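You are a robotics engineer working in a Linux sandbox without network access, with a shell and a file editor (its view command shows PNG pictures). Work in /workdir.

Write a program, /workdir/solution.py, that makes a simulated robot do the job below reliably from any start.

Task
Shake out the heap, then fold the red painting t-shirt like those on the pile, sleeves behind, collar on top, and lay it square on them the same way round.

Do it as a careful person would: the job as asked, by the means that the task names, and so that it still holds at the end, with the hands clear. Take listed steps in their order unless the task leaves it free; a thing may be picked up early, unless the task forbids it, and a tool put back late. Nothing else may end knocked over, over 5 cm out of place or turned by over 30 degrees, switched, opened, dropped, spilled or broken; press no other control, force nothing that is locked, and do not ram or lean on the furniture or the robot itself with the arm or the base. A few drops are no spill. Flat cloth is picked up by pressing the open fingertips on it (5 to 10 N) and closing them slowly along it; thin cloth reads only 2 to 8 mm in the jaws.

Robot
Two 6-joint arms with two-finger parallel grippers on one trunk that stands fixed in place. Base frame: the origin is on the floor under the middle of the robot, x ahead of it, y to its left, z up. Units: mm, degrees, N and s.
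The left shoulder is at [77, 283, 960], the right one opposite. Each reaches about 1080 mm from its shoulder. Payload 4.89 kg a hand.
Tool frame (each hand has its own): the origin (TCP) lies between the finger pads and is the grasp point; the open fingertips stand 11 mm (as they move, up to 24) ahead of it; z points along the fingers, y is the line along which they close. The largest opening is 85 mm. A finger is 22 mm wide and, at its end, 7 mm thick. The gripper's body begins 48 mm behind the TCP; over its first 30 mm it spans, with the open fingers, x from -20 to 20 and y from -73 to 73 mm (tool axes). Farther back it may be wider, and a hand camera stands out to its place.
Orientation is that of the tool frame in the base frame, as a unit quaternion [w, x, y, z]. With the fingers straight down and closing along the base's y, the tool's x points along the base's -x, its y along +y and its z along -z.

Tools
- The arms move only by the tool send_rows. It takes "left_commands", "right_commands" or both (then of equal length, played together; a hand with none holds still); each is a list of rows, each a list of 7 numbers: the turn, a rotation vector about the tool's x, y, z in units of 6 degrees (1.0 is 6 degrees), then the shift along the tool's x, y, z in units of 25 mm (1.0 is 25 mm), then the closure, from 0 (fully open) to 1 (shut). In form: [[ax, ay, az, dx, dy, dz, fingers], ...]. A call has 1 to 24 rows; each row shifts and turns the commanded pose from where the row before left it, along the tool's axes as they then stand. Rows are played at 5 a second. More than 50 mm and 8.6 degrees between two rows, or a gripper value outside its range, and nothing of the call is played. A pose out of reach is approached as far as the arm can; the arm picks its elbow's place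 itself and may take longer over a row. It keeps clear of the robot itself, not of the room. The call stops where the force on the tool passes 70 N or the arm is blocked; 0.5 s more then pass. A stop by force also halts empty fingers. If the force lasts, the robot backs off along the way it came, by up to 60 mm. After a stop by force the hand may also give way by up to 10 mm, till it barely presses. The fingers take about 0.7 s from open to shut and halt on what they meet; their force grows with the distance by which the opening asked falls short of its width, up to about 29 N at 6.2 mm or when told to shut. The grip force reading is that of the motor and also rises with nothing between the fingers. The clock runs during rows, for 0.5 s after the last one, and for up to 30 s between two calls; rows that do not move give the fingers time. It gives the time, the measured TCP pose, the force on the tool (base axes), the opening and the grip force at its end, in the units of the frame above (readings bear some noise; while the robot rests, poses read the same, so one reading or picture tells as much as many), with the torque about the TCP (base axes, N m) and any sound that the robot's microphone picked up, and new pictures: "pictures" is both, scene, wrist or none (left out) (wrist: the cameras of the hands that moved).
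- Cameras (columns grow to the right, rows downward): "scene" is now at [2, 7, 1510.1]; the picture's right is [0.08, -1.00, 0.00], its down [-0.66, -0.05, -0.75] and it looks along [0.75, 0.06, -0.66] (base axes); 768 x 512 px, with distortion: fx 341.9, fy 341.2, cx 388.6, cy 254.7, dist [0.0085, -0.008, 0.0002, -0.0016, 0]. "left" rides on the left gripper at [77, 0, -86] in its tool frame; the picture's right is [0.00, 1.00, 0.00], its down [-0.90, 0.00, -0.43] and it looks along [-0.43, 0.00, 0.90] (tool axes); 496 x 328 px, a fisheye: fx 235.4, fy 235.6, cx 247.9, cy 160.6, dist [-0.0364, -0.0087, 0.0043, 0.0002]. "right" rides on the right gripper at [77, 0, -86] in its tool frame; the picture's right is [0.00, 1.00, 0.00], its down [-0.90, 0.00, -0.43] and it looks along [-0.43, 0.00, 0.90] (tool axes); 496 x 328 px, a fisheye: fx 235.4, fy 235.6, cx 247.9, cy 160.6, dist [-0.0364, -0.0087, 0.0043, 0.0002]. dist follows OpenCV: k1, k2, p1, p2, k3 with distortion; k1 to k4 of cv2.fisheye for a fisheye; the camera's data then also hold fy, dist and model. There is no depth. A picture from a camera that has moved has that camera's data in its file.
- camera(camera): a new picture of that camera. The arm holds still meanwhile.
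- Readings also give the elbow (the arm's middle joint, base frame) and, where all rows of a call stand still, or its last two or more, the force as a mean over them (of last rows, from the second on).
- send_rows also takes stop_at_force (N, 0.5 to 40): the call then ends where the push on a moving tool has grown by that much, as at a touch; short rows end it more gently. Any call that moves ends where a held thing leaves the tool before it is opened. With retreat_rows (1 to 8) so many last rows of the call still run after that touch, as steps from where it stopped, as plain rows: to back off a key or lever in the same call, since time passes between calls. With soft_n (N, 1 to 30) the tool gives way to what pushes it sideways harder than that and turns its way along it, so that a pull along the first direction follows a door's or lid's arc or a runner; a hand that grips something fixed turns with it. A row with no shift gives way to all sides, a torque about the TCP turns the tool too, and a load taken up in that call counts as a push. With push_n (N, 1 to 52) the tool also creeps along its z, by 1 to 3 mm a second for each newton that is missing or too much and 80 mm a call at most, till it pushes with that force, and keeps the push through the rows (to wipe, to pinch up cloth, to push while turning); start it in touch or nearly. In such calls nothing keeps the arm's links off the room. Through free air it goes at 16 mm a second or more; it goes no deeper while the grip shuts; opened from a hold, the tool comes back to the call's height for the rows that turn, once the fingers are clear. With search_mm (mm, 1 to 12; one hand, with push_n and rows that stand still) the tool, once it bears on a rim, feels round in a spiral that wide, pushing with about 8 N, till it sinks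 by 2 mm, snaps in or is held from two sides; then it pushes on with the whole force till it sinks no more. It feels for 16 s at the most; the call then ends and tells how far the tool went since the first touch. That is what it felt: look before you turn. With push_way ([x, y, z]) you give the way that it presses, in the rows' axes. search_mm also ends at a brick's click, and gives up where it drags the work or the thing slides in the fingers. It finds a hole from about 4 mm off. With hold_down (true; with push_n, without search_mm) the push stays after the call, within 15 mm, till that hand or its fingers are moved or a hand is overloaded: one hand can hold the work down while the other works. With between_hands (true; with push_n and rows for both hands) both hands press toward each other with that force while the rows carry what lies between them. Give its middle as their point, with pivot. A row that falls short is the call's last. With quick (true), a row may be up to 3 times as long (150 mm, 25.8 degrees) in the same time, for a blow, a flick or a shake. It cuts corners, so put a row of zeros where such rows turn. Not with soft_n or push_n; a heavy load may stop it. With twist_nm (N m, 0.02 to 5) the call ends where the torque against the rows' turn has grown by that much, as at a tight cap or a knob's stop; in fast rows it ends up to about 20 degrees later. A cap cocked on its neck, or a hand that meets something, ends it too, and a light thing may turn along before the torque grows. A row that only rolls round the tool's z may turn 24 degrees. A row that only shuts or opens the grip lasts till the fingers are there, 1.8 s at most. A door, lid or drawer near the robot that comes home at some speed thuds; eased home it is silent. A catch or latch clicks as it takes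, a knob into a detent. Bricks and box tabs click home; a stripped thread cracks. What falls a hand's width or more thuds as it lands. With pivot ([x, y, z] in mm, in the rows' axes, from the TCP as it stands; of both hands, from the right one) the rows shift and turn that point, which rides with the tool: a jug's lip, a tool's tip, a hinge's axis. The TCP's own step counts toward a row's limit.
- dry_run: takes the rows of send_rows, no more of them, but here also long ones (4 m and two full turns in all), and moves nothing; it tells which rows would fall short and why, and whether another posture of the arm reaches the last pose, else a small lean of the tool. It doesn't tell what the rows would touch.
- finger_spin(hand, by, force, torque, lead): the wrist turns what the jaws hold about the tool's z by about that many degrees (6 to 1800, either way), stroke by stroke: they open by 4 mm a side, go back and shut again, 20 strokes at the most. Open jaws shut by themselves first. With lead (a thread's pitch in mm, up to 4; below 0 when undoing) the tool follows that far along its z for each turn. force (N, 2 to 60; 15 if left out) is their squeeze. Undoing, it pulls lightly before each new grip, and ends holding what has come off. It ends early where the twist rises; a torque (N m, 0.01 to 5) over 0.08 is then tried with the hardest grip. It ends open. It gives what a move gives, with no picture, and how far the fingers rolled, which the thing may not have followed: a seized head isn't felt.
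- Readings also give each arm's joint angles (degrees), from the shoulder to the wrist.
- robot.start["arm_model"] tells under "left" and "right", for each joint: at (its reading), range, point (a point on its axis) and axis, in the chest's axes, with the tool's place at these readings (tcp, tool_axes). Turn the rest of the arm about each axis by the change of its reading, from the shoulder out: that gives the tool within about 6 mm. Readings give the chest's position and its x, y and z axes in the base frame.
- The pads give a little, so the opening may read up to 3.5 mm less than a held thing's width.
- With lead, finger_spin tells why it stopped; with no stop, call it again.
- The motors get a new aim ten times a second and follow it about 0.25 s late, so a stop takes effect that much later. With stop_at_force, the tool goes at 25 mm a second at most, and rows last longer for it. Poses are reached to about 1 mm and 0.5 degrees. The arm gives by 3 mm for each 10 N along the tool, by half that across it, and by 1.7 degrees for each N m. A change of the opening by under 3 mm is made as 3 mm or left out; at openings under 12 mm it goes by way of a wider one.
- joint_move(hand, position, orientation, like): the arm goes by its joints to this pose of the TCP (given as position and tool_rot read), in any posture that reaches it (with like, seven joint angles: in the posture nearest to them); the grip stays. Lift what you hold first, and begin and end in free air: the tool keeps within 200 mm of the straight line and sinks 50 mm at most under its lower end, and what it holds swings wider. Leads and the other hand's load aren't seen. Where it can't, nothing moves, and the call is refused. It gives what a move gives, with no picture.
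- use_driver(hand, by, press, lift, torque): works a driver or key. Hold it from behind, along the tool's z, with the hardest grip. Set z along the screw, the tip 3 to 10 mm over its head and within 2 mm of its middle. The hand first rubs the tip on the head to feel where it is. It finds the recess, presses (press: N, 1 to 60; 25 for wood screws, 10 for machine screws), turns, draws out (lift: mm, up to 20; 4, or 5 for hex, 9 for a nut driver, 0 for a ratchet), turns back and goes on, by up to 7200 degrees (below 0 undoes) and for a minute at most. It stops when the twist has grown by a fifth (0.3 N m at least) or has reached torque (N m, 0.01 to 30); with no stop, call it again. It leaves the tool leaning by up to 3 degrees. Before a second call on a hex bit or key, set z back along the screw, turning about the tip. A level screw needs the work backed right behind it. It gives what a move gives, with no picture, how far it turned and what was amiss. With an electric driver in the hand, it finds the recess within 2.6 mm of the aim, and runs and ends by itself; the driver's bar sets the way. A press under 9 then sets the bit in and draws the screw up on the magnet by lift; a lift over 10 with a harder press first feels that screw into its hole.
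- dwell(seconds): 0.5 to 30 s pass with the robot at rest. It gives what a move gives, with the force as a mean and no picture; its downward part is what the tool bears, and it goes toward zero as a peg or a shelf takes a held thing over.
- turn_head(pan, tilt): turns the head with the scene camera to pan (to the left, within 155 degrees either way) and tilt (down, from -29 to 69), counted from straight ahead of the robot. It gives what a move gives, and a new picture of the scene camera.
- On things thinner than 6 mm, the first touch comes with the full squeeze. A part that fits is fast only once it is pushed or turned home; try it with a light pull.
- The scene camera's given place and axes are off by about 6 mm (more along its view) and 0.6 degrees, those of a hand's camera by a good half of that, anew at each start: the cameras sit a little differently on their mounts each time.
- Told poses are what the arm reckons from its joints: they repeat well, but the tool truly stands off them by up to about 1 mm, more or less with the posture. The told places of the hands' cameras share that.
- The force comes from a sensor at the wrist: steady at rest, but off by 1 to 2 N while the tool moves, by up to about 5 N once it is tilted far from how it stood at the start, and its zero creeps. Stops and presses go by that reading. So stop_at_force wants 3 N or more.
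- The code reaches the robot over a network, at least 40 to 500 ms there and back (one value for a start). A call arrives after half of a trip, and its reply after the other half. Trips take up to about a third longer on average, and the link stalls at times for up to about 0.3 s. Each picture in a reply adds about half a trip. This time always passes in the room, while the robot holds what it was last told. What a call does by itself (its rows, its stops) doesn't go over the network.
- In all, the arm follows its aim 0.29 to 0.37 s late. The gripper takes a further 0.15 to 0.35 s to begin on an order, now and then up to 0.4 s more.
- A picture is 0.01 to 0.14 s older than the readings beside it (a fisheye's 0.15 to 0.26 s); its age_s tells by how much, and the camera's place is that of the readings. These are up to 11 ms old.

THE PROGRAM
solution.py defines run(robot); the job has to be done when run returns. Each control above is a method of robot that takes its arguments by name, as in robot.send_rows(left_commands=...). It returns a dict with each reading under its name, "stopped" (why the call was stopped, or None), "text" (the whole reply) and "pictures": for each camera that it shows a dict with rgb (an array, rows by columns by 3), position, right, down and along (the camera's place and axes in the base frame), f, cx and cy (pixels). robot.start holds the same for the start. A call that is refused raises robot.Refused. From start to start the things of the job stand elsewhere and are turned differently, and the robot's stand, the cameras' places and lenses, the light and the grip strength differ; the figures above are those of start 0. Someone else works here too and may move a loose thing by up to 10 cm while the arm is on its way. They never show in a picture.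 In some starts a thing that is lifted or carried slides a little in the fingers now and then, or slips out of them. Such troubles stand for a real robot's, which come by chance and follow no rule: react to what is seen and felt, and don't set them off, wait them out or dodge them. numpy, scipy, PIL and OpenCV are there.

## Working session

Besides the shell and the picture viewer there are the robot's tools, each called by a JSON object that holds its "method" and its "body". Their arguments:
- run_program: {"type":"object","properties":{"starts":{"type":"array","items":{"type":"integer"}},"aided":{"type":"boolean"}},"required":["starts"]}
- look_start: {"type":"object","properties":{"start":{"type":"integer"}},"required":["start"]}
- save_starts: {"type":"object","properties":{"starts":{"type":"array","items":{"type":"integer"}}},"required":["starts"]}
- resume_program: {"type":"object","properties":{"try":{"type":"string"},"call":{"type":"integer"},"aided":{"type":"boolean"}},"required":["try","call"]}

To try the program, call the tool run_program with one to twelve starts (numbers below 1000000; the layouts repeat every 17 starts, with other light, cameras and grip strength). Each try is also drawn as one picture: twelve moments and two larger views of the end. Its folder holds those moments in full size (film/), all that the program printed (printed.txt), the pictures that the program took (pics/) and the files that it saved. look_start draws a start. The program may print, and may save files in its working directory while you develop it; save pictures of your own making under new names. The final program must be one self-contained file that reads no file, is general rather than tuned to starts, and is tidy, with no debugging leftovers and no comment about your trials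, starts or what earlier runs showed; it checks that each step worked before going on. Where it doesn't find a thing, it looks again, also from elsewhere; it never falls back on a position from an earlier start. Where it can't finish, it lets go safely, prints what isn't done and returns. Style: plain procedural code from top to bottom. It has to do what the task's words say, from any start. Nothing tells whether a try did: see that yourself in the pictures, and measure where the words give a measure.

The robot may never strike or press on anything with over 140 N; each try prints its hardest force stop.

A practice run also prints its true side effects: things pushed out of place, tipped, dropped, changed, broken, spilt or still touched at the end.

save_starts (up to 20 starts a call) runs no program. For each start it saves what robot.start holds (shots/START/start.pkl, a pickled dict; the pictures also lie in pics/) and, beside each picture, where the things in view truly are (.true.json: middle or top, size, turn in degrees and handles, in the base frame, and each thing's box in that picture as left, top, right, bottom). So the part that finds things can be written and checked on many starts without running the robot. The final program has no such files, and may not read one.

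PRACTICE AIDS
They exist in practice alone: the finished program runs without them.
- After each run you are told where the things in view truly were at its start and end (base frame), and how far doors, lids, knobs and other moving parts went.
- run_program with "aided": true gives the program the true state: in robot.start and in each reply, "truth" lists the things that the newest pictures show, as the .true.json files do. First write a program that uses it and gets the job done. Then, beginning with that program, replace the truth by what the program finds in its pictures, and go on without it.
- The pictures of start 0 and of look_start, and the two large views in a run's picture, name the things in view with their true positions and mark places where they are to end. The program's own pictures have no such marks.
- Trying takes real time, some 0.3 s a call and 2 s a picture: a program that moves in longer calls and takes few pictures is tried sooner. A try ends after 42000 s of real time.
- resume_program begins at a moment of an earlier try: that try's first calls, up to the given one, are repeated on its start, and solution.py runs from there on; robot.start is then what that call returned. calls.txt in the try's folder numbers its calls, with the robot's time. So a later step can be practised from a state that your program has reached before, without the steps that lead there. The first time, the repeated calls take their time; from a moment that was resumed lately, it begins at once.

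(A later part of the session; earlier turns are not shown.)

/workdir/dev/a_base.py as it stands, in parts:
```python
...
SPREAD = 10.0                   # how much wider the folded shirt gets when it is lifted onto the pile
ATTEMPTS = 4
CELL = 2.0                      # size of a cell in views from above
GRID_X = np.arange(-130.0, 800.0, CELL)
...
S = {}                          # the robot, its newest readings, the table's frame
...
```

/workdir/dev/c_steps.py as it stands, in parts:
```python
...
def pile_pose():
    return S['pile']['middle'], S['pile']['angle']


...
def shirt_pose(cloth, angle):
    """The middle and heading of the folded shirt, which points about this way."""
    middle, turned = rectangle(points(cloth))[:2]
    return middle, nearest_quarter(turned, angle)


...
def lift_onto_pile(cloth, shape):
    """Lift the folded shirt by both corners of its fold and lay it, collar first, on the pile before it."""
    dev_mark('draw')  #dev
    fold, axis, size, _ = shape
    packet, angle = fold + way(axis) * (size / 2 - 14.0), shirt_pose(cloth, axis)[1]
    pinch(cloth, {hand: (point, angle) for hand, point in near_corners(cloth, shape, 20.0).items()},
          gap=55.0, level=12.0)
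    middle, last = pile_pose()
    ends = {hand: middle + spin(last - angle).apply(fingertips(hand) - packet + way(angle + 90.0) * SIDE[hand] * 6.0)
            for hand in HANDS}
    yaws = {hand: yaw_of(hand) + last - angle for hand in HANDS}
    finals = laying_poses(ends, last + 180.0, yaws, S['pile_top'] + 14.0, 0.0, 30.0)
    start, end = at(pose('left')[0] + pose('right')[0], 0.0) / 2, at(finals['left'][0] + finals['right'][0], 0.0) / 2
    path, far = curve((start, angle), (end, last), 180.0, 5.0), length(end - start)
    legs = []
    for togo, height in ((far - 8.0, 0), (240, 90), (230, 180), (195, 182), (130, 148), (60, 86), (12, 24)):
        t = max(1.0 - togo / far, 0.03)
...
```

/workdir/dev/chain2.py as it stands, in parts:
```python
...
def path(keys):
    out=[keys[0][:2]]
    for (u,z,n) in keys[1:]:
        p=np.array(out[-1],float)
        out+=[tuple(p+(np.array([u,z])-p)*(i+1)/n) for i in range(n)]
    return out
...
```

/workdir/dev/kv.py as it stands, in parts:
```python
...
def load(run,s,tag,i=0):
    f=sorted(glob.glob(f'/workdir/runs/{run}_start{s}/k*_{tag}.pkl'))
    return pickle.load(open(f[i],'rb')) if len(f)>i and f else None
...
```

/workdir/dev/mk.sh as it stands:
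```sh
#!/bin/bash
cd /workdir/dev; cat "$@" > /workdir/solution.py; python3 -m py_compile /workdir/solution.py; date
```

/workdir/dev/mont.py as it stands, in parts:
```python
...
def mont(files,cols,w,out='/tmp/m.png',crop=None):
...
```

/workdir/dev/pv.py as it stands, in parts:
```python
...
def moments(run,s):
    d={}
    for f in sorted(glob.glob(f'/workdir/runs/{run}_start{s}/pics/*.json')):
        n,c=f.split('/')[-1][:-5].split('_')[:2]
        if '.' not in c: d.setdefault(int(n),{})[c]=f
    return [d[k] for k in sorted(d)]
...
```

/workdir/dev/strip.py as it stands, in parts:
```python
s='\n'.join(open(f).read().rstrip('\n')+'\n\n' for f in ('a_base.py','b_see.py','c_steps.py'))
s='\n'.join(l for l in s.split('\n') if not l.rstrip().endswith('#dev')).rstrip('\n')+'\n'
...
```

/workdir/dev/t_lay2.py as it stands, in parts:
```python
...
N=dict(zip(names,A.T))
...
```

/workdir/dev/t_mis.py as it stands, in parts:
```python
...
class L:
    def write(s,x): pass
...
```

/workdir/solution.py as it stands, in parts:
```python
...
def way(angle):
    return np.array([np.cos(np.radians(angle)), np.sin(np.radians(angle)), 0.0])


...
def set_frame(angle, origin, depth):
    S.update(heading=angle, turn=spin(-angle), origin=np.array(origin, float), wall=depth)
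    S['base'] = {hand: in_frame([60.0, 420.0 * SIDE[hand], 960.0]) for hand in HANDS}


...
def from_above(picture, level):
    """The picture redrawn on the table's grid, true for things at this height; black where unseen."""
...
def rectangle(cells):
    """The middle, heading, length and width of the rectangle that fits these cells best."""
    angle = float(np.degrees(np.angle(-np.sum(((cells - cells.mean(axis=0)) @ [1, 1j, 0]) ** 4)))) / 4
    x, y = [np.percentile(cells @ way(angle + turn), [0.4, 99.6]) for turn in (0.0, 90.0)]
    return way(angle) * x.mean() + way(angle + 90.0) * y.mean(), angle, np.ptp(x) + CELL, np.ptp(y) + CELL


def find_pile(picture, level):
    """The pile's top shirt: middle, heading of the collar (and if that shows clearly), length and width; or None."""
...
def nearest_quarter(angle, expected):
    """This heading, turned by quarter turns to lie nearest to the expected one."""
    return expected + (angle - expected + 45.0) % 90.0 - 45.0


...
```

```bash
cd /workdir; cat dev/pv.py; cat runs/027_start349/printed.txt | head -40; head -30 runs/027_start349/calls.txt
```

```text
# pv.py RUN cols width level box idx,idx,... starts : top views from the pictures of runs without logs (idx counts picture moments, negative from the end)
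import sys,json,glob,cv2,numpy as np,mont,ov
sys.path.insert(0,'/workdir'); import solution as M
def load(f):
    p=json.load(open(f)); p['rgb']=cv2.imread(f[:-4]+'png')[:,:,::-1].copy(); p.setdefault('f',p.get('fx'))
    for k in ('position','right','down','along'): p[k]=np.array(p[k],float)
    return p
def moments(run,s):
    d={}
    for f in sorted(glob.glob(f'/workdir/runs/{run}_start{s}/pics/*.json')):
        n,c=f.split('/')[-1][:-5].split('_')[:2]
        if '.' not in c: d.setdefault(int(n),{})[c]=f
    return [d[k] for k in sorted(d)]
def frame(ms):
    for m in ms:
        if 'scene' in m:
            t=M.find_table(load(m['scene']))
            if t: return t[0],np.array([*t[1][:2],738.]),t[2]
if __name__=='__main__':
    run,cols,w,level,box,idx=sys.argv[1:7]; box=[int(v) for v in box.split(',')]; ims=[]
    for s in sys.argv[7:]:
        ms=moments(run,s); fr=frame(ms); print(s,len(ms))
        for i in idx.split(','):
            r=dict(frame=fr,pictures={c:load(f) for c,f in ms[int(i)].items()})
            im=ov.top(r,float(level),None,box)
            im=cv2.resize(im[:,:,::-1],(int(w),int(int(w)*im.shape[0]/im.shape[1])),interpolation=cv2.INTER_AREA); ims.append(ov.label(im,f'{s} {i}'))
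    mont.mont(ims,int(cols),int(w))
The red t-shirt lies folded on the pile.
1 0.1 s camera
2 1.2 s send_rows
3 3.1 s send_rows
4 5.1 s send_rows
5 8.8 s send_rows
6 10.7 s send_rows
7 13.9 s send_rows
8 16.2 s send_rows
9 18.5 s send_rows
10 20.4 s send_rows
11 21.8 s send_rows
12 24.1 s send_rows
13 25.9 s send_rows
14 28.5 s send_rows
15 32.2 s send_rows
16 34.2 s send_rows
17 38.4 s send_rows
18 43.2 s send_rows
19 44.9 s send_rows
20 46.3 s send_rows
21 49.5 s send_rows
22 51.2 s send_rows
23 53.5 s send_rows
24 57.0 s send_rows
25 61.3 s send_rows
26 63.6 s send_rows
27 65.0 s send_rows
28 67.8 s send_rows
29 69.5 s send_rows
30 72.7 s send_rows
```

```bash
cd /workdir/dev; cat ../shots/349/pics/000_scene.true.json | head -c 2500; echo; cat > t_pang.py <<'E'
import sys,json,numpy as np,cv2,pv,mont
sys.path.insert(0,'/workdir'); import solution as M
from solution import *
ims=[]
for s in sys.argv[1:]:
    T=json.load(open(f'/workdir/shots/{s}/pics/000_scene.true.json'))
    T=T if isinstance(T,list) else T.get('things',T)
    print(s,[(t.get('name'),t.get('turn')) for t in T])
E
python3 t_pang.py 349 341
```

```text
{"time_s": 0.0, "things": [{"name": "red painting t-shirt", "centre": [638.0, -222.0, 775.0], "corners": [[547.0, -247.0, 799.0], [619.0, -317.0, 771.0], [762.0, -227.0, 745.0], [688.0, -114.0, 743.0]], "top_z": 843.0, "own_corners": [[575.0, -235.0, 741.0], [633.0, -198.0, 741.0], [740.0, -252.0, 741.0], [655.0, -264.0, 741.0]], "lies_open": 0.17, "neck": [650.0, -246.0, 816.0], "box": [338, 234, 405, 277]}, {"name": "folded painting t-shirt", "centre": [435.0, 280.0, 771.0], "size": [215.0, 244.0, 21.0], "yaw": -108.0, "tilt": 0, "foot_top_z": [761.0, 781.0], "box": [142, 326, 256, 424]}]}
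349 [('red painting t-shirt', None), ('folded painting t-shirt', None)]
341 [('red painting t-shirt', None)]
```

```bash
cd /workdir/dev; cat > t_pang.py <<'E'
import sys,json,glob,numpy as np,cv2,pv,mont
sys.path.insert(0,'/workdir'); import solution as M
from solution import *
ims=[];rows=[]
for s in sys.argv[1:]:
    th=[t for f in glob.glob(f'/workdir/shots/{s}/pics/*.true.json') for t in json.load(open(f))['things'] if 'folded' in t['name']]
    if not th: print(s,'none'); continue
    t=max(th,key=lambda t:t['centre'][2]); yaw=t['yaw']+90; x,y=t['centre'][:2]
    ms=pv.moments('027',s); ls=[m['left'] for m in ms if 'left' in m]
    set_frame(yaw,np.array([x,y,738.])-way(yaw)*300-way(yaw+90)*300,1e4)
    p=pv.load(ls[1]); pile=find_pile(p,33.)
    r=[nearest_quarter(pile['angle'],0),*(pile['middle'][:2]-300),pile['length'],pile['width']]; rows.append(r); print(s,len(th),np.round(r,1))
    v=from_above(p,33.); i0,j0=np.searchsorted(M.GRID_X,300),np.searchsorted(M.GRID_Y,300)
    im=cv2.resize(v[i0-85:i0+86,j0-85:j0+86][::-1,::-1,::-1],(684,684),interpolation=cv2.INTER_CUBIC)
    cv2.rectangle(im,(int(342-2*107.5),int(342-2*122)),(int(342+2*107.5),int(342+2*122)),(0,255,0),1)
    cv2.putText(im,s,(6,26),0,0.9,(0,0,0),2); ims.append(im)
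A=np.array(rows); print(A.mean(0).round(1),A.std(0).round(1)); mont.mont(ims,4,420)
E
python3 t_pang.py 337 338 339 340 341 343 344 346 349 351 352 353
```

```text
337 none
338 none
339 none
340 none
341 none
343 6 [ -2.6  -4.   -1.1 227.8 205.5]
344 none
346 none
349 3 [ -2.1  -5.    4.8 229.1 208.1]
351 6 [ -2.2  -3.1   5.  227.3 206.2]
352 3 [ -2.   -4.1   0.  232.1 209.4]
353 none
[ -2.2  -4.    2.2 229.1 207.3] [0.2 0.7 2.7 1.9 1.5]
```

View /tmp/m.png

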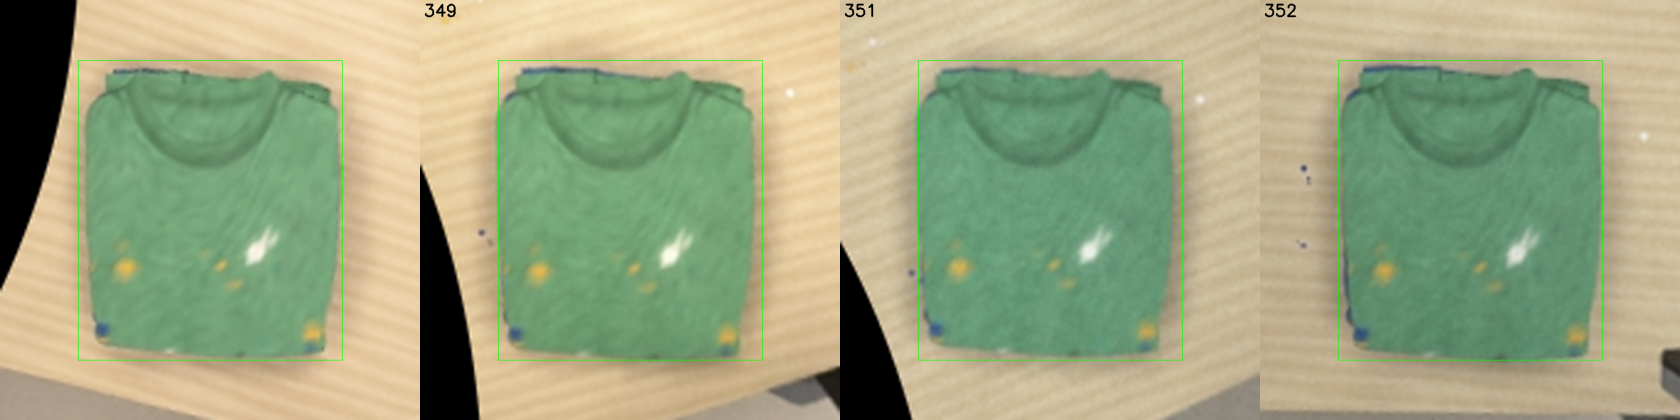

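```bash
cd /workdir/dev; python3 t_lay2.py 027; python3 - <<'E'
import pickle,numpy as np
n,A=pickle.load(open('/workdir/dev/lay.pkl','rb')); N=dict(zip(n,A.T))
for w in (1,0.67,0.5,0.33,0):
    f=N['fturn']+(1-w)*N['rect']-2.1
    print(w,'turn vs true box: mean %.1f sd %.1f worst %.1f'%(f.mean(),f.std(),abs(f).max()),np.round(f,1))
E
```

```text
337    3.4   -0.5    0.7    0.2    0.6   -7.2    0.1    1.1    0.3  209.2  215.7  232.3  234.5
338    5.3    4.0    0.5   15.7   -1.8  -18.5    2.7   -3.1   -3.8  209.9  210.7  202.9  216.3
339   -0.1    3.0   -1.5    6.9   -1.2   -5.4   -0.8   -3.0   -3.7  204.3  206.1  214.2  215.8
340    3.6    4.8   -6.1   16.4    1.3  -13.9   -7.2    0.9    5.7  226.1  224.2  227.3  242.9
341    1.9   -0.6    2.9   22.5   -0.9  -16.4    1.0   -6.5   -8.3  204.4  222.1  228.3  240.7
343    3.6    2.2   -1.6    2.0    1.0   -4.3   -2.0   -1.1    4.6  214.6  221.9  227.8  231.9
344    2.6    0.3    1.1   10.7    3.0  -14.4    2.0    4.8    7.2  206.1  214.0  216.0  220.9
346    0.3    1.1   -0.8    2.2    0.4   -7.0   -2.0    1.8    4.8  207.8  208.2  220.3  222.8
349   -0.6   -3.0    6.7   -6.1   -3.0  -10.2    6.8   -6.6  -10.1  210.8  217.5  210.4  227.7
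351   -0.9    0.6    1.6   10.6   -2.2  -10.4    0.7   -3.3   -4.7  208.7  210.7  226.1  227.1
352    3.0    0.0   -0.0    6.4    1.3   -6.5   -0.8    1.2    7.0  216.7  218.2  221.0  227.0
353    1.3    0.8   -0.2    6.1    3.4   -5.4    3.1    6.4    9.5  216.0  224.6  224.6  234.6
      turn   skew   rect      d  fturn    L-R  mfold   mmid  mneck  wfold   wmid  wneck   boxw
mn     2.0    1.1    0.3    7.8    0.2  -10.0    0.3   -0.6    0.7  211.2  216.2  220.9  228.5
sd     1.9    2.1    2.9    7.6    1.9    4.6    3.3    3.9    6.3    6.0    6.1    8.3    8.4
ske   0.48   1.00  -0.85   0.47   0.17  -0.16  -0.66   0.19   0.32   0.38  -0.09  -0.10  -0.11
rec  -0.41  -0.85   1.00  -0.31  -0.50  -0.15   0.90  -0.47  -0.63  -0.57  -0.13  -0.31  -0.19
d     0.35   0.47  -0.31   1.00   0.05  -0.70  -0.31  -0.11  -0.06   0.01   0.14   0.06   0.21
ftu   0.36   0.17  -0.50   0.05   1.00   0.26  -0.33   0.91   0.93   0.38   0.44   0.39   0.26
L-R  -0.35  -0.16  -0.15  -0.70   0.26   1.00  -0.11   0.31   0.36   0.10  -0.02   0.35  -0.03
fturn ['skew'] [-0.02  0.16] se [0.62 0.27] res 1.9 of 1.9
fturn ['rect'] [ 0.24 -0.33] se [0.48 0.17] res 1.7 of 1.9
fturn ['skew', 'd'] [ 0.04  0.18 -0.01] se [0.78 0.3  0.08] res 1.9 of 1.9
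L-R ['d'] [-6.64 -0.43] se [1.35 0.12] res 3.3 of 4.6
L-R ['d', 'skew'] [-6.67 -0.49  0.49] se [1.3  0.14 0.5 ] res 3.1 of 4.6
mfold ['skew'] [ 1.42 -1.06] se [0.8  0.34] res 2.4 of 3.3
mneck ['skew'] [-0.35  0.99] se [1.96 0.84] res 6.0 of 6.3
mneck ['rect'] [ 1.08 -1.38] se [1.43 0.49] res 4.9 of 6.3
1 turn vs true box: mean -1.9 sd 1.9 worst 5.1 [-1.5 -3.9 -3.3 -0.8 -3.  -1.1  0.9 -1.7 -5.1 -4.3 -0.8  1.3]
0.67 turn vs true box: mean -1.9 sd 1.7 worst 3.8 [-1.3 -3.8 -3.8 -2.8 -2.1 -1.6  1.2 -2.  -2.9 -3.7 -0.8  1.2]
0.5 turn vs true box: mean -1.8 sd 1.7 worst 4.0 [-1.2 -3.7 -4.  -3.9 -1.6 -1.9  1.4 -2.1 -1.8 -3.5 -0.8  1.1]
0.33 turn vs true box: mean -1.8 sd 1.9 worst 4.9 [-1.  -3.6 -4.3 -4.9 -1.1 -2.1  1.6 -2.3 -0.6 -3.2 -0.8  1.1]
0 turn vs true box: mean -1.7 sd 2.6 worst 6.9 [-0.8 -3.4 -4.8 -6.9 -0.2 -2.7  2.  -2.5  1.6 -2.7 -0.8  1. ]
```

```bash
cd /workdir/dev; python3 - <<'E'
def sub(f,a,b):
    t=open(f).read(); assert t.count(a)==1,(f,a,t.count(a)); open(f,'w').write(t.replace(a,b))
sub('c_steps.py',"packet, angle = fold + way(axis) * (size / 2 - 14.0), shirt_pose(cloth, axis)[1]\n","packet, angle = fold + way(axis) * (size / 2 - 14.0), (axis + shirt_pose(cloth, axis)[1]) / 2\n")
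sub('c_steps.py',"    middle, last = pile_pose()\n    ends =","    middle, last = S['pile']['middle'], S['pile']['angle'] + SLANT\n    ends =")
sub('a_base.py',"ATTEMPTS = 4\n","SLANT = 1.5                     # by how much the slanting ends of a shirt on the pile turn its outline\nATTEMPTS = 4\n")
E
python3 strip.py; diff final.py sol_026.py
./mk.sh a_base.py b_see.py c_steps.py z_dev.py v.py >/dev/null 2>&1; (timeout 500 python3 -u fake.py 9 13 2>&1 | tail -8)
cp final.py ../solution.py; cp final.py sol_028.py; cd ..; python3 -m py_compile solution.py && diff solution.py dev/sol_026.py | wc -l
```

```text
21d20
< SLANT = 1.5                     # by how much the slanting ends of a shirt on the pile turn its outline
1278c1277
<     packet, angle = fold + way(axis) * (size / 2 - 14.0), (axis + shirt_pose(cloth, axis)[1]) / 2
---
>     packet, angle = fold + way(axis) * (size / 2 - 14.0), shirt_pose(cloth, axis)[1]
1281c1280
<     middle, last = S['pile']['middle'], S['pile']['angle'] + SLANT
---
>     middle, last = pile_pose()
The red t-shirt lies folded on the pile.
    t 202.5 calls 89 arms 63 ('sleeveR', 45, 4, [8, 6], [[360.0, 680.0, 300.0], [278.0, 390.0, 120.0]]) shelf 14 ('flat', 'left', 6, [-55.0, 443.0, -61.0]) bad 0 []
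place ((116.62446538415531), ([170., 290.,   0.]), 0.0)|fetch: along -256 across 392 turn -18|fetch: shift 0 goal (([227.34714626, 293.        ,   0.        ]), 0.0|fetch: along -209 across 10 turn 0|return: off [-47. 382.   0.] turn -18|return: off [-34.  13.   0.] turn 0|return: off [-7.  2.  0.] turn 0|
13 final off 14 -7 turn -0 size 245 x 215 fill 1.00 green 8
final off 14 -7 turn -0 size 246 x 215 fill 1.00 green 8
The red t-shirt lies folded on the pile.
    t 203.7 calls 86 arms 21 ('flat', 37, 9, [1, 8], [[87.0, 520.0, 550.0], [-74.0, 262.0, 550.0]]) shelf 48 ('heap', 'left', 8, [-103.0, 548.0, 39.0]) bad 0 []
place ((1456.4743775279003), ([ 40., 370.,   0.]), -32.0)|fetch: along -275 across 358 turn 27|fetch: shift 0 goal (([116.39502413, 314.0134951 ,   0.        ]), -31|fetch: along -169 across 8 turn 0|return: off [ 95. 353.   0.] turn 27|return: off [1. 9. 0.] turn 0|
10
```

{"method": "run_program", "body": {"starts": [354,355,356,357,358,359,362,364,365,366,367,370]}}

```text
start 354: the program ran to its end; ended at 216 s after 84 calls; force stops 0; side effects: none; picture: runs/029_start354/film.png
truly, at the start (base frame, mm): red painting t-shirt middle [534.0, -17.0, 775.0], its own corners (two of the hem, then the upper outer ends) [[478.0, -50.0, 741.0], [521.0, 4.0, 741.0], [640.0, -12.0, 741.0], [563.0, -52.0, 741.0]], the middle of its top edge [552.0, -37.0, 816.0], 17% lying open; folded painting t-shirt middle [421.0, 513.0, 771.0], turned -85.0 degrees; folded painting t-shirt middle [433.0, 521.0, 750.0], turned -87.0 degrees
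truly, at the end (base frame, mm): red painting t-shirt middle [419.0, 511.0, 794.0], its own corners (two of the hem, then the upper outer ends) [[488.0, 563.0, 790.0], [512.0, 460.0, 789.0], [446.0, 506.0, 786.0], [455.0, 594.0, 791.0]], the middle of its top edge [552.0, 514.0, 775.0], 31% lying open; folded painting t-shirt middle [426.0, 511.0, 771.0], turned -83.0 degrees; folded painting t-shirt middle [438.0, 516.0, 750.0], turned -85.0 degrees
The red t-shirt lies folded on the pile.

start 355: the program ran to its end; ended at 232 s after 87 calls; force stops 0; side effects: none; picture: runs/029_start355/film.png
truly, at the start (base frame, mm): red painting t-shirt middle [772.0, 51.0, 775.0], its own corners (two of the hem, then the upper outer ends) [[723.0, 8.0, 741.0], [756.0, 69.0, 741.0], [875.0, 76.0, 741.0], [808.0, 22.0, 741.0]], the middle of its top edge [794.0, 36.0, 816.0], 17% lying open; folded painting t-shirt middle [560.0, 654.0, 771.0], turned -78.0 degrees; folded painting t-shirt middle [571.0, 666.0, 750.0], turned -81.0 degrees
truly, at the end (base frame, mm): red painting t-shirt middle [553.0, 656.0, 794.0], its own corners (two of the hem, then the upper outer ends) [[612.0, 729.0, 795.0], [625.0, 615.0, 789.0], [600.0, 649.0, 787.0], [573.0, 697.0, 786.0]], the middle of its top edge [683.0, 684.0, 770.0], 31% lying open; folded painting t-shirt middle [556.0, 657.0, 771.0], turned -76.0 degrees; folded painting t-shirt middle [566.0, 664.0, 750.0], turned -78.0 degrees
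The red t-shirt lies folded on the pile.

start 356: the program ran to its end; ended at 251 s after 93 calls; force stops 0; side effects: none; picture: runs/029_start356/film.png
truly, at the start (base frame, mm): red painting t-shirt middle [534.0, 96.0, 775.0], its own corners (two of the hem, then the upper outer ends) [[469.0, 87.0, 741.0], [530.0, 120.0, 741.0], [634.0, 61.0, 741.0], [548.0, 53.0, 741.0]], the middle of its top edge [544.0, 71.0, 816.0], 17% lying open
truly, at the end (base frame, mm): red painting t-shirt middle [395.0, 757.0, 794.0], its own corners (two of the hem, then the upper outer ends) [[478.0, 751.0, 791.0], [444.0, 694.0, 793.0], [420.0, 726.0, 793.0], [473.0, 826.0, 792.0]], the middle of its top edge [515.0, 714.0, 773.0], 29% lying open; folded painting t-shirt middle [396.0, 754.0, 771.0], turned -115.0 degrees; folded painting t-shirt middle [400.0, 756.0, 750.0], turned -117.0 degrees
The red t-shirt lies folded on the pile.

start 357: the program ran to its end; ended at 219 s after 84 calls; force stops 0; side effects: none; picture: runs/029_start357/film.png
truly, at the start (base frame, mm): red painting t-shirt middle [788.0, 73.0, 775.0], its own corners (two of the hem, then the upper outer ends) [[729.0, 46.0, 741.0], [778.0, 96.0, 741.0], [894.0, 68.0, 741.0], [814.0, 36.0, 741.0]], the middle of its top edge [805.0, 52.0, 816.0], 17% lying open
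truly, at the end (base frame, mm): red painting t-shirt middle [656.0, 636.0, 794.0], its own corners (two of the hem, then the upper outer ends) [[741.0, 679.0, 795.0], [749.0, 613.0, 794.0], [729.0, 581.0, 794.0], [643.0, 704.0, 791.0]], the middle of its top edge [774.0, 665.0, 774.0], 28% lying open; folded painting t-shirt middle [654.0, 632.0, 771.0], turned -80.0 degrees; folded painting t-shirt middle [665.0, 640.0, 750.0], turned -81.0 degrees
The red t-shirt lies folded on the pile.

start 358: the program ran to its end; ended at 236 s after 86 calls; force stops 0; side effects: none; picture: runs/029_start358/film.png
truly, at the start (base frame, mm): red painting t-shirt middle [604.0, 101.0, 775.0], its own corners (two of the hem, then the upper outer ends) [[541.0, 87.0, 741.0], [599.0, 124.0, 741.0], [707.0, 72.0, 741.0], [622.0, 58.0, 741.0]], the middle of its top edge [616.0, 76.0, 816.0], 17% lying open
truly, at the end (base frame, mm): red painting t-shirt middle [507.0, 704.0, 795.0], its own corners (two of the hem, then the upper outer ends) [[573.0, 766.0, 789.0], [590.0, 686.0, 790.0], [532.0, 628.0, 800.0], [522.0, 803.0, 789.0]], the middle of its top edge [632.0, 731.0, 771.0], 29% lying open; folded painting t-shirt middle [507.0, 704.0, 771.0], turned -74.0 degrees; folded painting t-shirt middle [516.0, 712.0, 750.0], turned -75.0 degrees
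The red t-shirt lies folded on the pile.

start 359: the program ran to its end; ended at 221 s after 88 calls; force stops 0; side effects: none; picture: runs/029_start359/film.png
truly, at the start (base frame, mm): red painting t-shirt middle [631.0, -91.0, 775.0], its own corners (two of the hem, then the upper outer ends) [[568.0, -75.0, 741.0], [637.0, -67.0, 741.0], [709.0, -163.0, 741.0], [627.0, -137.0, 741.0]], the middle of its top edge [630.0, -118.0, 816.0], 17% lying open
truly, at the end (base frame, mm): red painting t-shirt middle [885.0, 422.0, 794.0], its own corners (two of the hem, then the upper outer ends) [[985.0, 413.0, 791.0], [934.0, 342.0, 790.0], [856.0, 339.0, 791.0], [950.0, 454.0, 790.0]], the middle of its top edge [990.0, 350.0, 782.0], 29% lying open; folded painting t-shirt middle [893.0, 420.0, 771.0], turned -125.0 degrees; folded painting t-shirt middle [906.0, 417.0, 750.0], turned -128.0 degrees
The red t-shirt lies folded on the pile.

start 362: the program ran to its end; ended at 232 s after 87 calls; force stops 0; side effects: none; picture: runs/029_start362/film.png
truly, at the start (base frame, mm): red painting t-shirt middle [626.0, -24.0, 775.0], its own corners (two of the hem, then the upper outer ends) [[574.0, -63.0, 741.0], [612.0, -4.0, 741.0], [731.0, -8.0, 741.0], [660.0, -55.0, 741.0]], the middle of its top edge [647.0, -41.0, 816.0], 17% lying open
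truly, at the end (base frame, mm): red painting t-shirt middle [473.0, 550.0, 794.0], its own corners (two of the hem, then the upper outer ends) [[527.0, 630.0, 792.0], [574.0, 527.0, 788.0], [519.0, 474.0, 792.0], [496.0, 611.0, 791.0]], the middle of its top edge [589.0, 601.0, 771.0], 30% lying open; folded painting t-shirt middle [470.0, 553.0, 771.0], turned -61.0 degrees; folded painting t-shirt middle [478.0, 557.0, 750.0], turned -63.0 degrees
The red t-shirt lies folded on the pile.

start 364: the program ran to its end; ended at 218 s after 86 calls; force stops 0; side effects: none; picture: runs/029_start364/film.png
truly, at the start (base frame, mm): red painting t-shirt middle [781.0, 39.0, 775.0], its own corners (two of the hem, then the upper outer ends) [[732.0, -2.0, 741.0], [766.0, 58.0, 741.0], [885.0, 61.0, 741.0], [816.0, 10.0, 741.0]], the middle of its top edge [803.0, 23.0, 816.0], 17% lying open; thumb nut middle [895.0, 335.0, 1413.0], turned 90.0 degrees
truly, at the end (base frame, mm): red painting t-shirt middle [549.0, 627.0, 794.0], its own corners (two of the hem, then the upper outer ends) [[637.0, 656.0, 791.0], [616.0, 592.0, 789.0], [595.0, 579.0, 791.0], [595.0, 709.0, 791.0]], the middle of its top edge [679.0, 631.0, 771.0], 29% lying open; folded painting t-shirt middle [552.0, 623.0, 771.0], turned -89.0 degrees; folded painting t-shirt middle [560.0, 623.0, 750.0], turned -90.0 degrees
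The red t-shirt lies folded on the pile.

start 365: the program ran to its end; ended at 270 s after 90 calls; force stops 0; side effects: none; picture: runs/029_start365/film.png
truly, at the start (base frame, mm): red painting t-shirt middle [625.0, 115.0, 775.0], its own corners (two of the hem, then the upper outer ends) [[580.0, 69.0, 741.0], [608.0, 132.0, 741.0], [727.0, 147.0, 741.0], [663.0, 89.0, 741.0]], the middle of its top edge [649.0, 101.0, 816.0], 17% lying open
truly, at the end (base frame, mm): red painting t-shirt middle [385.0, 704.0, 794.0], its own corners (two of the hem, then the upper outer ends) [[459.0, 756.0, 788.0], [465.0, 638.0, 793.0], [418.0, 693.0, 786.0], [395.0, 792.0, 792.0]], the middle of its top edge [517.0, 721.0, 775.0], 31% lying open; folded painting t-shirt middle [392.0, 701.0, 771.0], turned -86.0 degrees; folded painting t-shirt middle [404.0, 704.0, 750.0], turned -88.0 degrees
The red t-shirt lies folded on the pile.

start 366: the program ran to its end; ended at 233 s after 88 calls; force stops 0; side effects: none; picture: runs/029_start366/film.png
truly, at the start (base frame, mm): red painting t-shirt middle [638.0, -222.0, 775.0], its own corners (two of the hem, then the upper outer ends) [[575.0, -235.0, 741.0], [633.0, -198.0, 741.0], [740.0, -252.0, 741.0], [655.0, -264.0, 741.0]], the middle of its top edge [650.0, -246.0, 816.0], 17% lying open; folded painting t-shirt middle [435.0, 280.0, 771.0], turned -108.0 degrees; folded painting t-shirt middle [445.0, 281.0, 750.0], turned -111.0 degrees
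truly, at the end (base frame, mm): red painting t-shirt middle [425.0, 291.0, 795.0], its own corners (two of the hem, then the upper outer ends) [[524.0, 302.0, 790.0], [495.0, 230.0, 795.0], [409.0, 235.0, 790.0], [450.0, 317.0, 794.0]], the middle of its top edge [539.0, 238.0, 780.0], 29% lying open; folded painting t-shirt middle [429.0, 290.0, 771.0], turned -110.0 degrees; folded painting t-shirt middle [437.0, 287.0, 750.0], turned -112.0 degrees
The red t-shirt lies folded on the pile.

start 367: the program ran to its end; ended at 209 s after 84 calls; force stops 0; side effects: none; picture: runs/029_start367/film.png
truly, at the start (base frame, mm): red painting t-shirt middle [777.0, 92.0, 775.0], its own corners (two of the hem, then the upper outer ends) [[714.0, 78.0, 741.0], [772.0, 116.0, 741.0], [880.0, 65.0, 741.0], [795.0, 50.0, 741.0]], the middle of its top edge [790.0, 68.0, 816.0], 17% lying open
truly, at the end (base frame, mm): red painting t-shirt middle [626.0, 564.0, 794.0], its own corners (two of the hem, then the upper outer ends) [[721.0, 596.0, 790.0], [695.0, 494.0, 788.0], [667.0, 473.0, 791.0], [671.0, 616.0, 792.0]], the middle of its top edge [754.0, 536.0, 782.0], 30% lying open; folded painting t-shirt middle [634.0, 560.0, 771.0], turned -105.0 degrees; folded painting t-shirt middle [642.0, 553.0, 750.0], turned -107.0 degrees
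The red t-shirt lies folded on the pile.

start 370: the program ran to its end; ended at 238 s after 91 calls; force stops 0; side effects: none; picture: runs/029_start370/film.png
truly, at the start (base frame, mm): red painting t-shirt middle [818.0, 285.0, 775.0], its own corners (two of the hem, then the upper outer ends) [[761.0, 254.0, 741.0], [806.0, 307.0, 741.0], [924.0, 287.0, 741.0], [846.0, 249.0, 741.0]], the middle of its top edge [836.0, 265.0, 816.0], 17% lying open
truly, at the end (base frame, mm): red painting t-shirt middle [698.0, 850.0, 793.0], its own corners (two of the hem, then the upper outer ends) [[770.0, 896.0, 791.0], [769.0, 759.0, 786.0], [733.0, 807.0, 786.0], [758.0, 853.0, 787.0]], the middle of its top edge [828.0, 846.0, 764.0], 32% lying open; folded painting t-shirt middle [696.0, 846.0, 771.0], turned -91.0 degrees; folded painting t-shirt middle [705.0, 840.0, 750.0], turned -95.0 degrees
The red t-shirt lies folded on the pile.
```

```bash
cd /workdir; cmp solution.py dev/sol_028.py && cmp solution.py runs/029_start354/solution.py && echo same; for d in runs/029_start*; do echo $d $(ls $d/pics | wc -l) $(cat $d/printed.txt); done; cd dev; python3 fin.py 029 354:426,511,-83 355:556,657,-76 356:396,754,-115 357:654,632,-80 358:507,704,-74 359:893,420,-125 362:470,553,-61 364:552,623,-89 365:392,701,-86 366:429,290,-110 367:634,560,-105 370:696,846,-91; cp /tmp/m.png fin_029.png
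```

```text
same
runs/029_start354 112 The red t-shirt lies folded on the pile.
runs/029_start355 112 The red t-shirt lies folded on the pile.
runs/029_start356 120 The red t-shirt lies folded on the pile.
runs/029_start357 112 The red t-shirt lies folded on the pile.
runs/029_start358 112 The red t-shirt lies folded on the pile.
runs/029_start359 112 The red t-shirt lies folded on the pile.
runs/029_start362 112 The red t-shirt lies folded on the pile.
runs/029_start364 112 The red t-shirt lies folded on the pile.
runs/029_start365 116 The red t-shirt lies folded on the pile.
runs/029_start366 116 The red t-shirt lies folded on the pile.
runs/029_start367 112 The red t-shirt lies folded on the pile.
runs/029_start370 118 The red t-shirt lies folded on the pile.
354 out near 1 far 11 L 8 R 6 | middle [1. 1.] turn -0.1 size 248 x 224
355 out near 3 far 15 L 14 R 4 | middle [3. 7.] turn -1.2 size 251 x 227
356 out near -1 far 9 L 8 R 2 | middle [3. 2.] turn 0.5 size 244 x 216
357 out near -7 far 7 L 4 R -4 | middle [5. 3.] turn 0.5 size 236 x 210
358 out near -3 far 5 L -4 R -2 | middle [ 4. -1.] turn -0.8 size 241 x 203
359 out near 5 far 3 L 2 R 8 | middle [-3. -1.] turn -1.3 size 243 x 217
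362 out near 1 far 13 L -4 R 12 | middle [ 6. -7.] turn -4.6 size 243 x 215
364 out near 5 far 11 L 6 R 2 | middle [-1.  3.] turn -0.3 size 248 x 216
365 out near 7 far 7 L 12 R -0 | middle [-0.  8.] turn -1.2 size 249 x 222
366 out near -3 far 9 L -2 R 6 | middle [ 5. -3.] turn -2.1 size 241 x 214
367 out near 15 far 9 L 10 R 10 | middle [-5.  1.] turn -0.2 size 256 x 228
370 out near -5 far 17 L 16 R 6 | middle [8. 5.] turn -1.0 size 245 x 231
```

View /workdir/dev/fin_029.png

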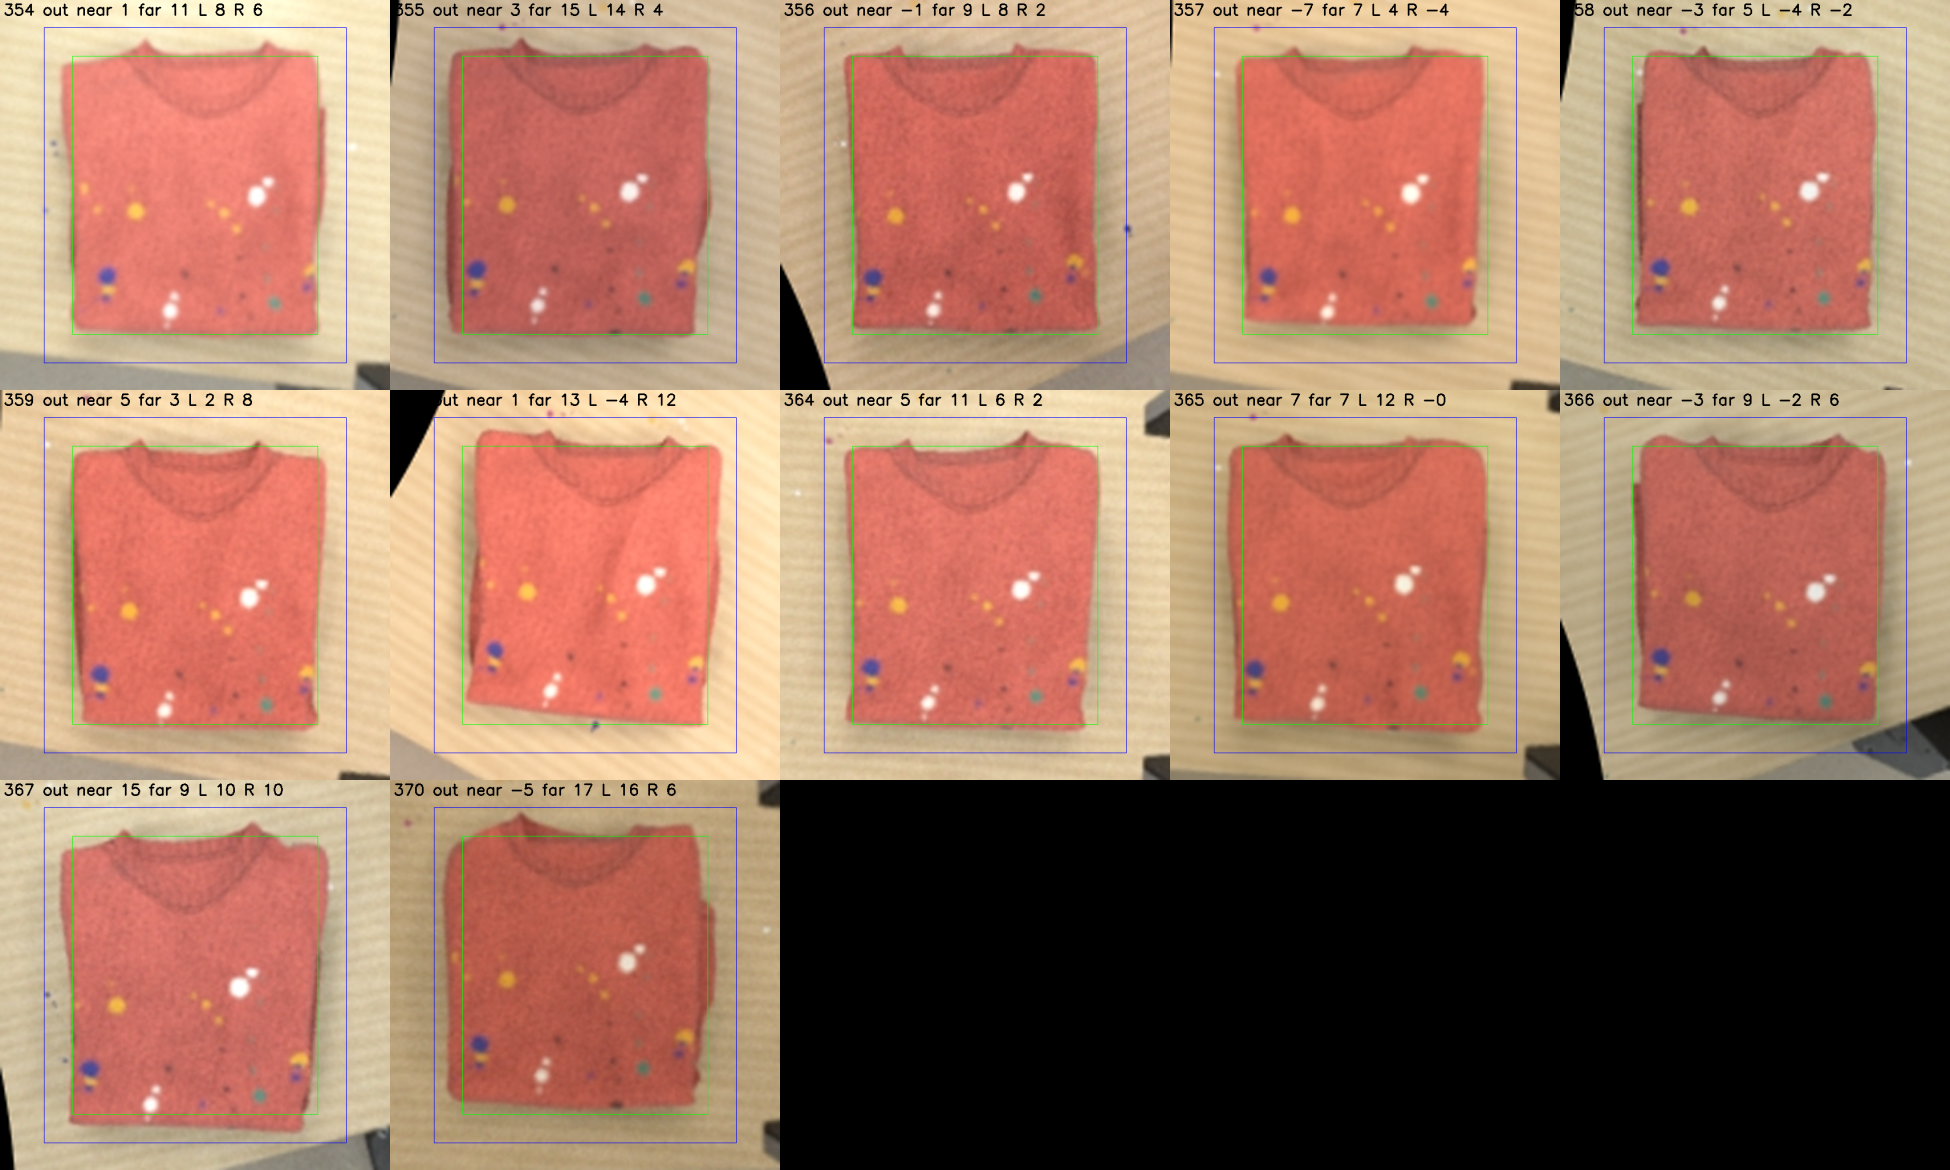

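View /workdir/runs/029_start370/film.png

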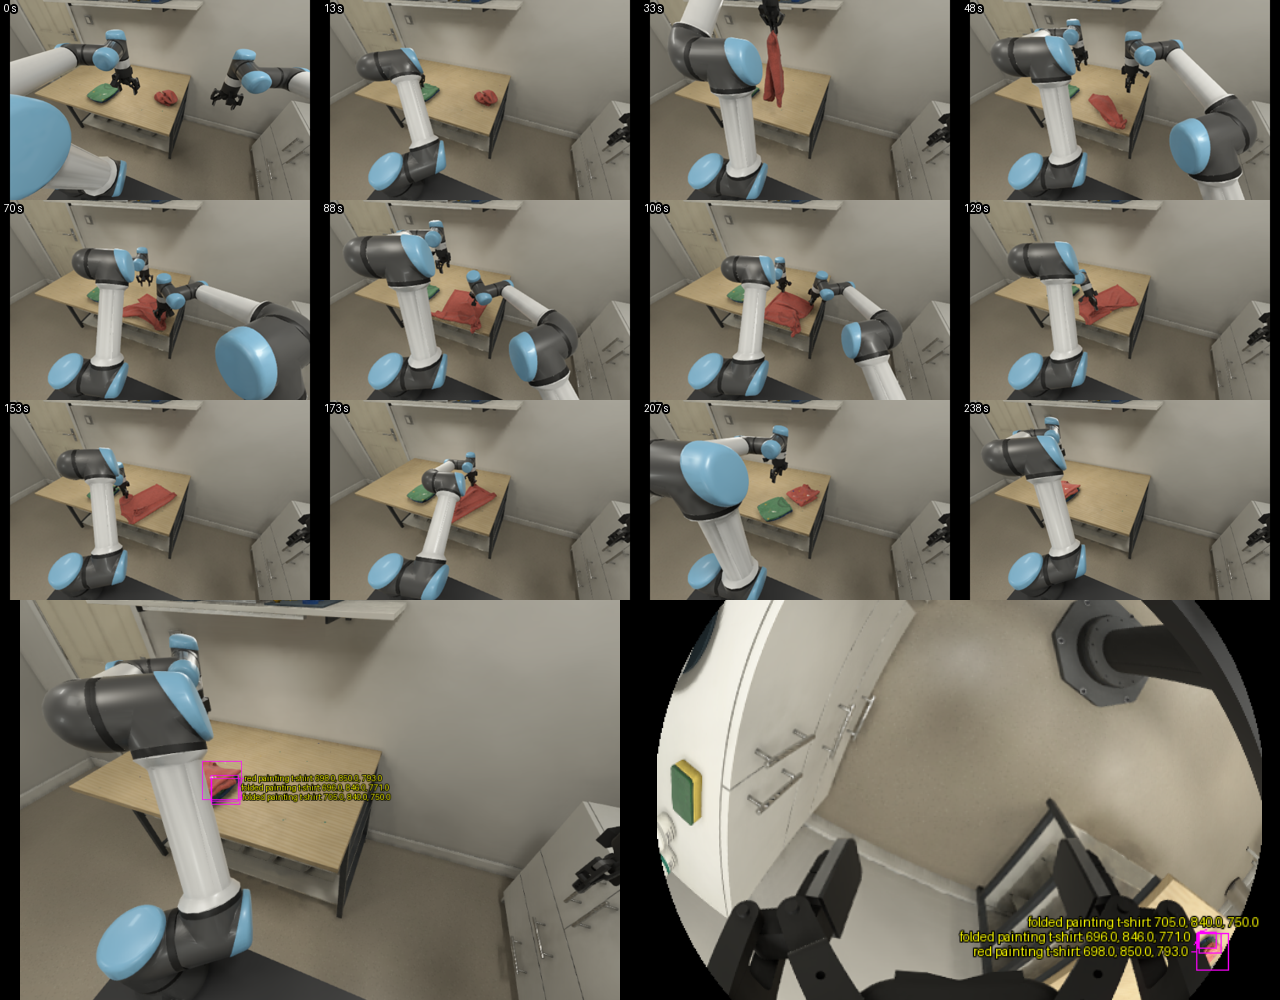

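View /workdir/runs/029_start362/film.png

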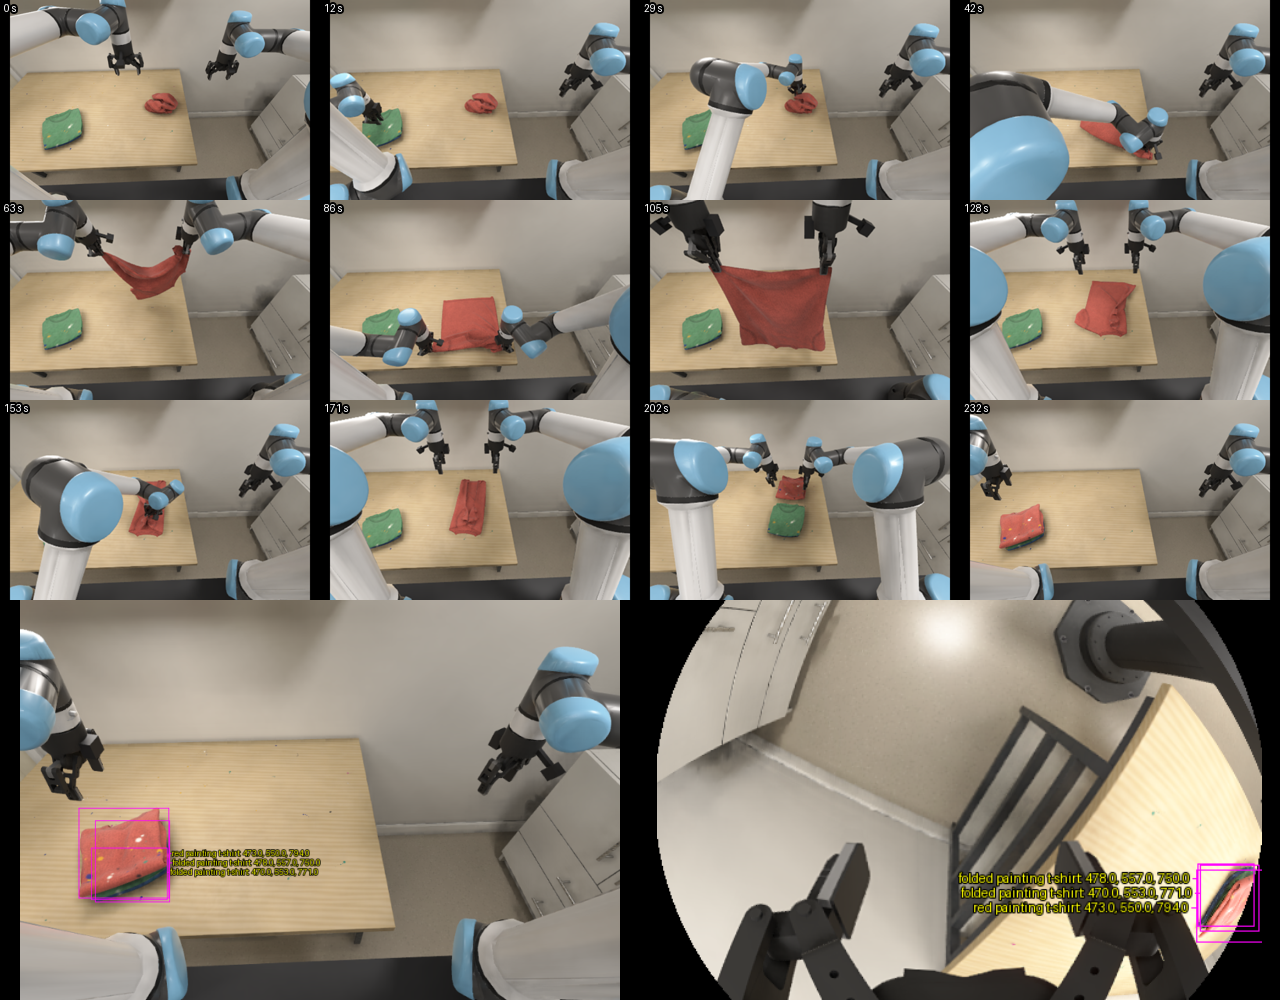

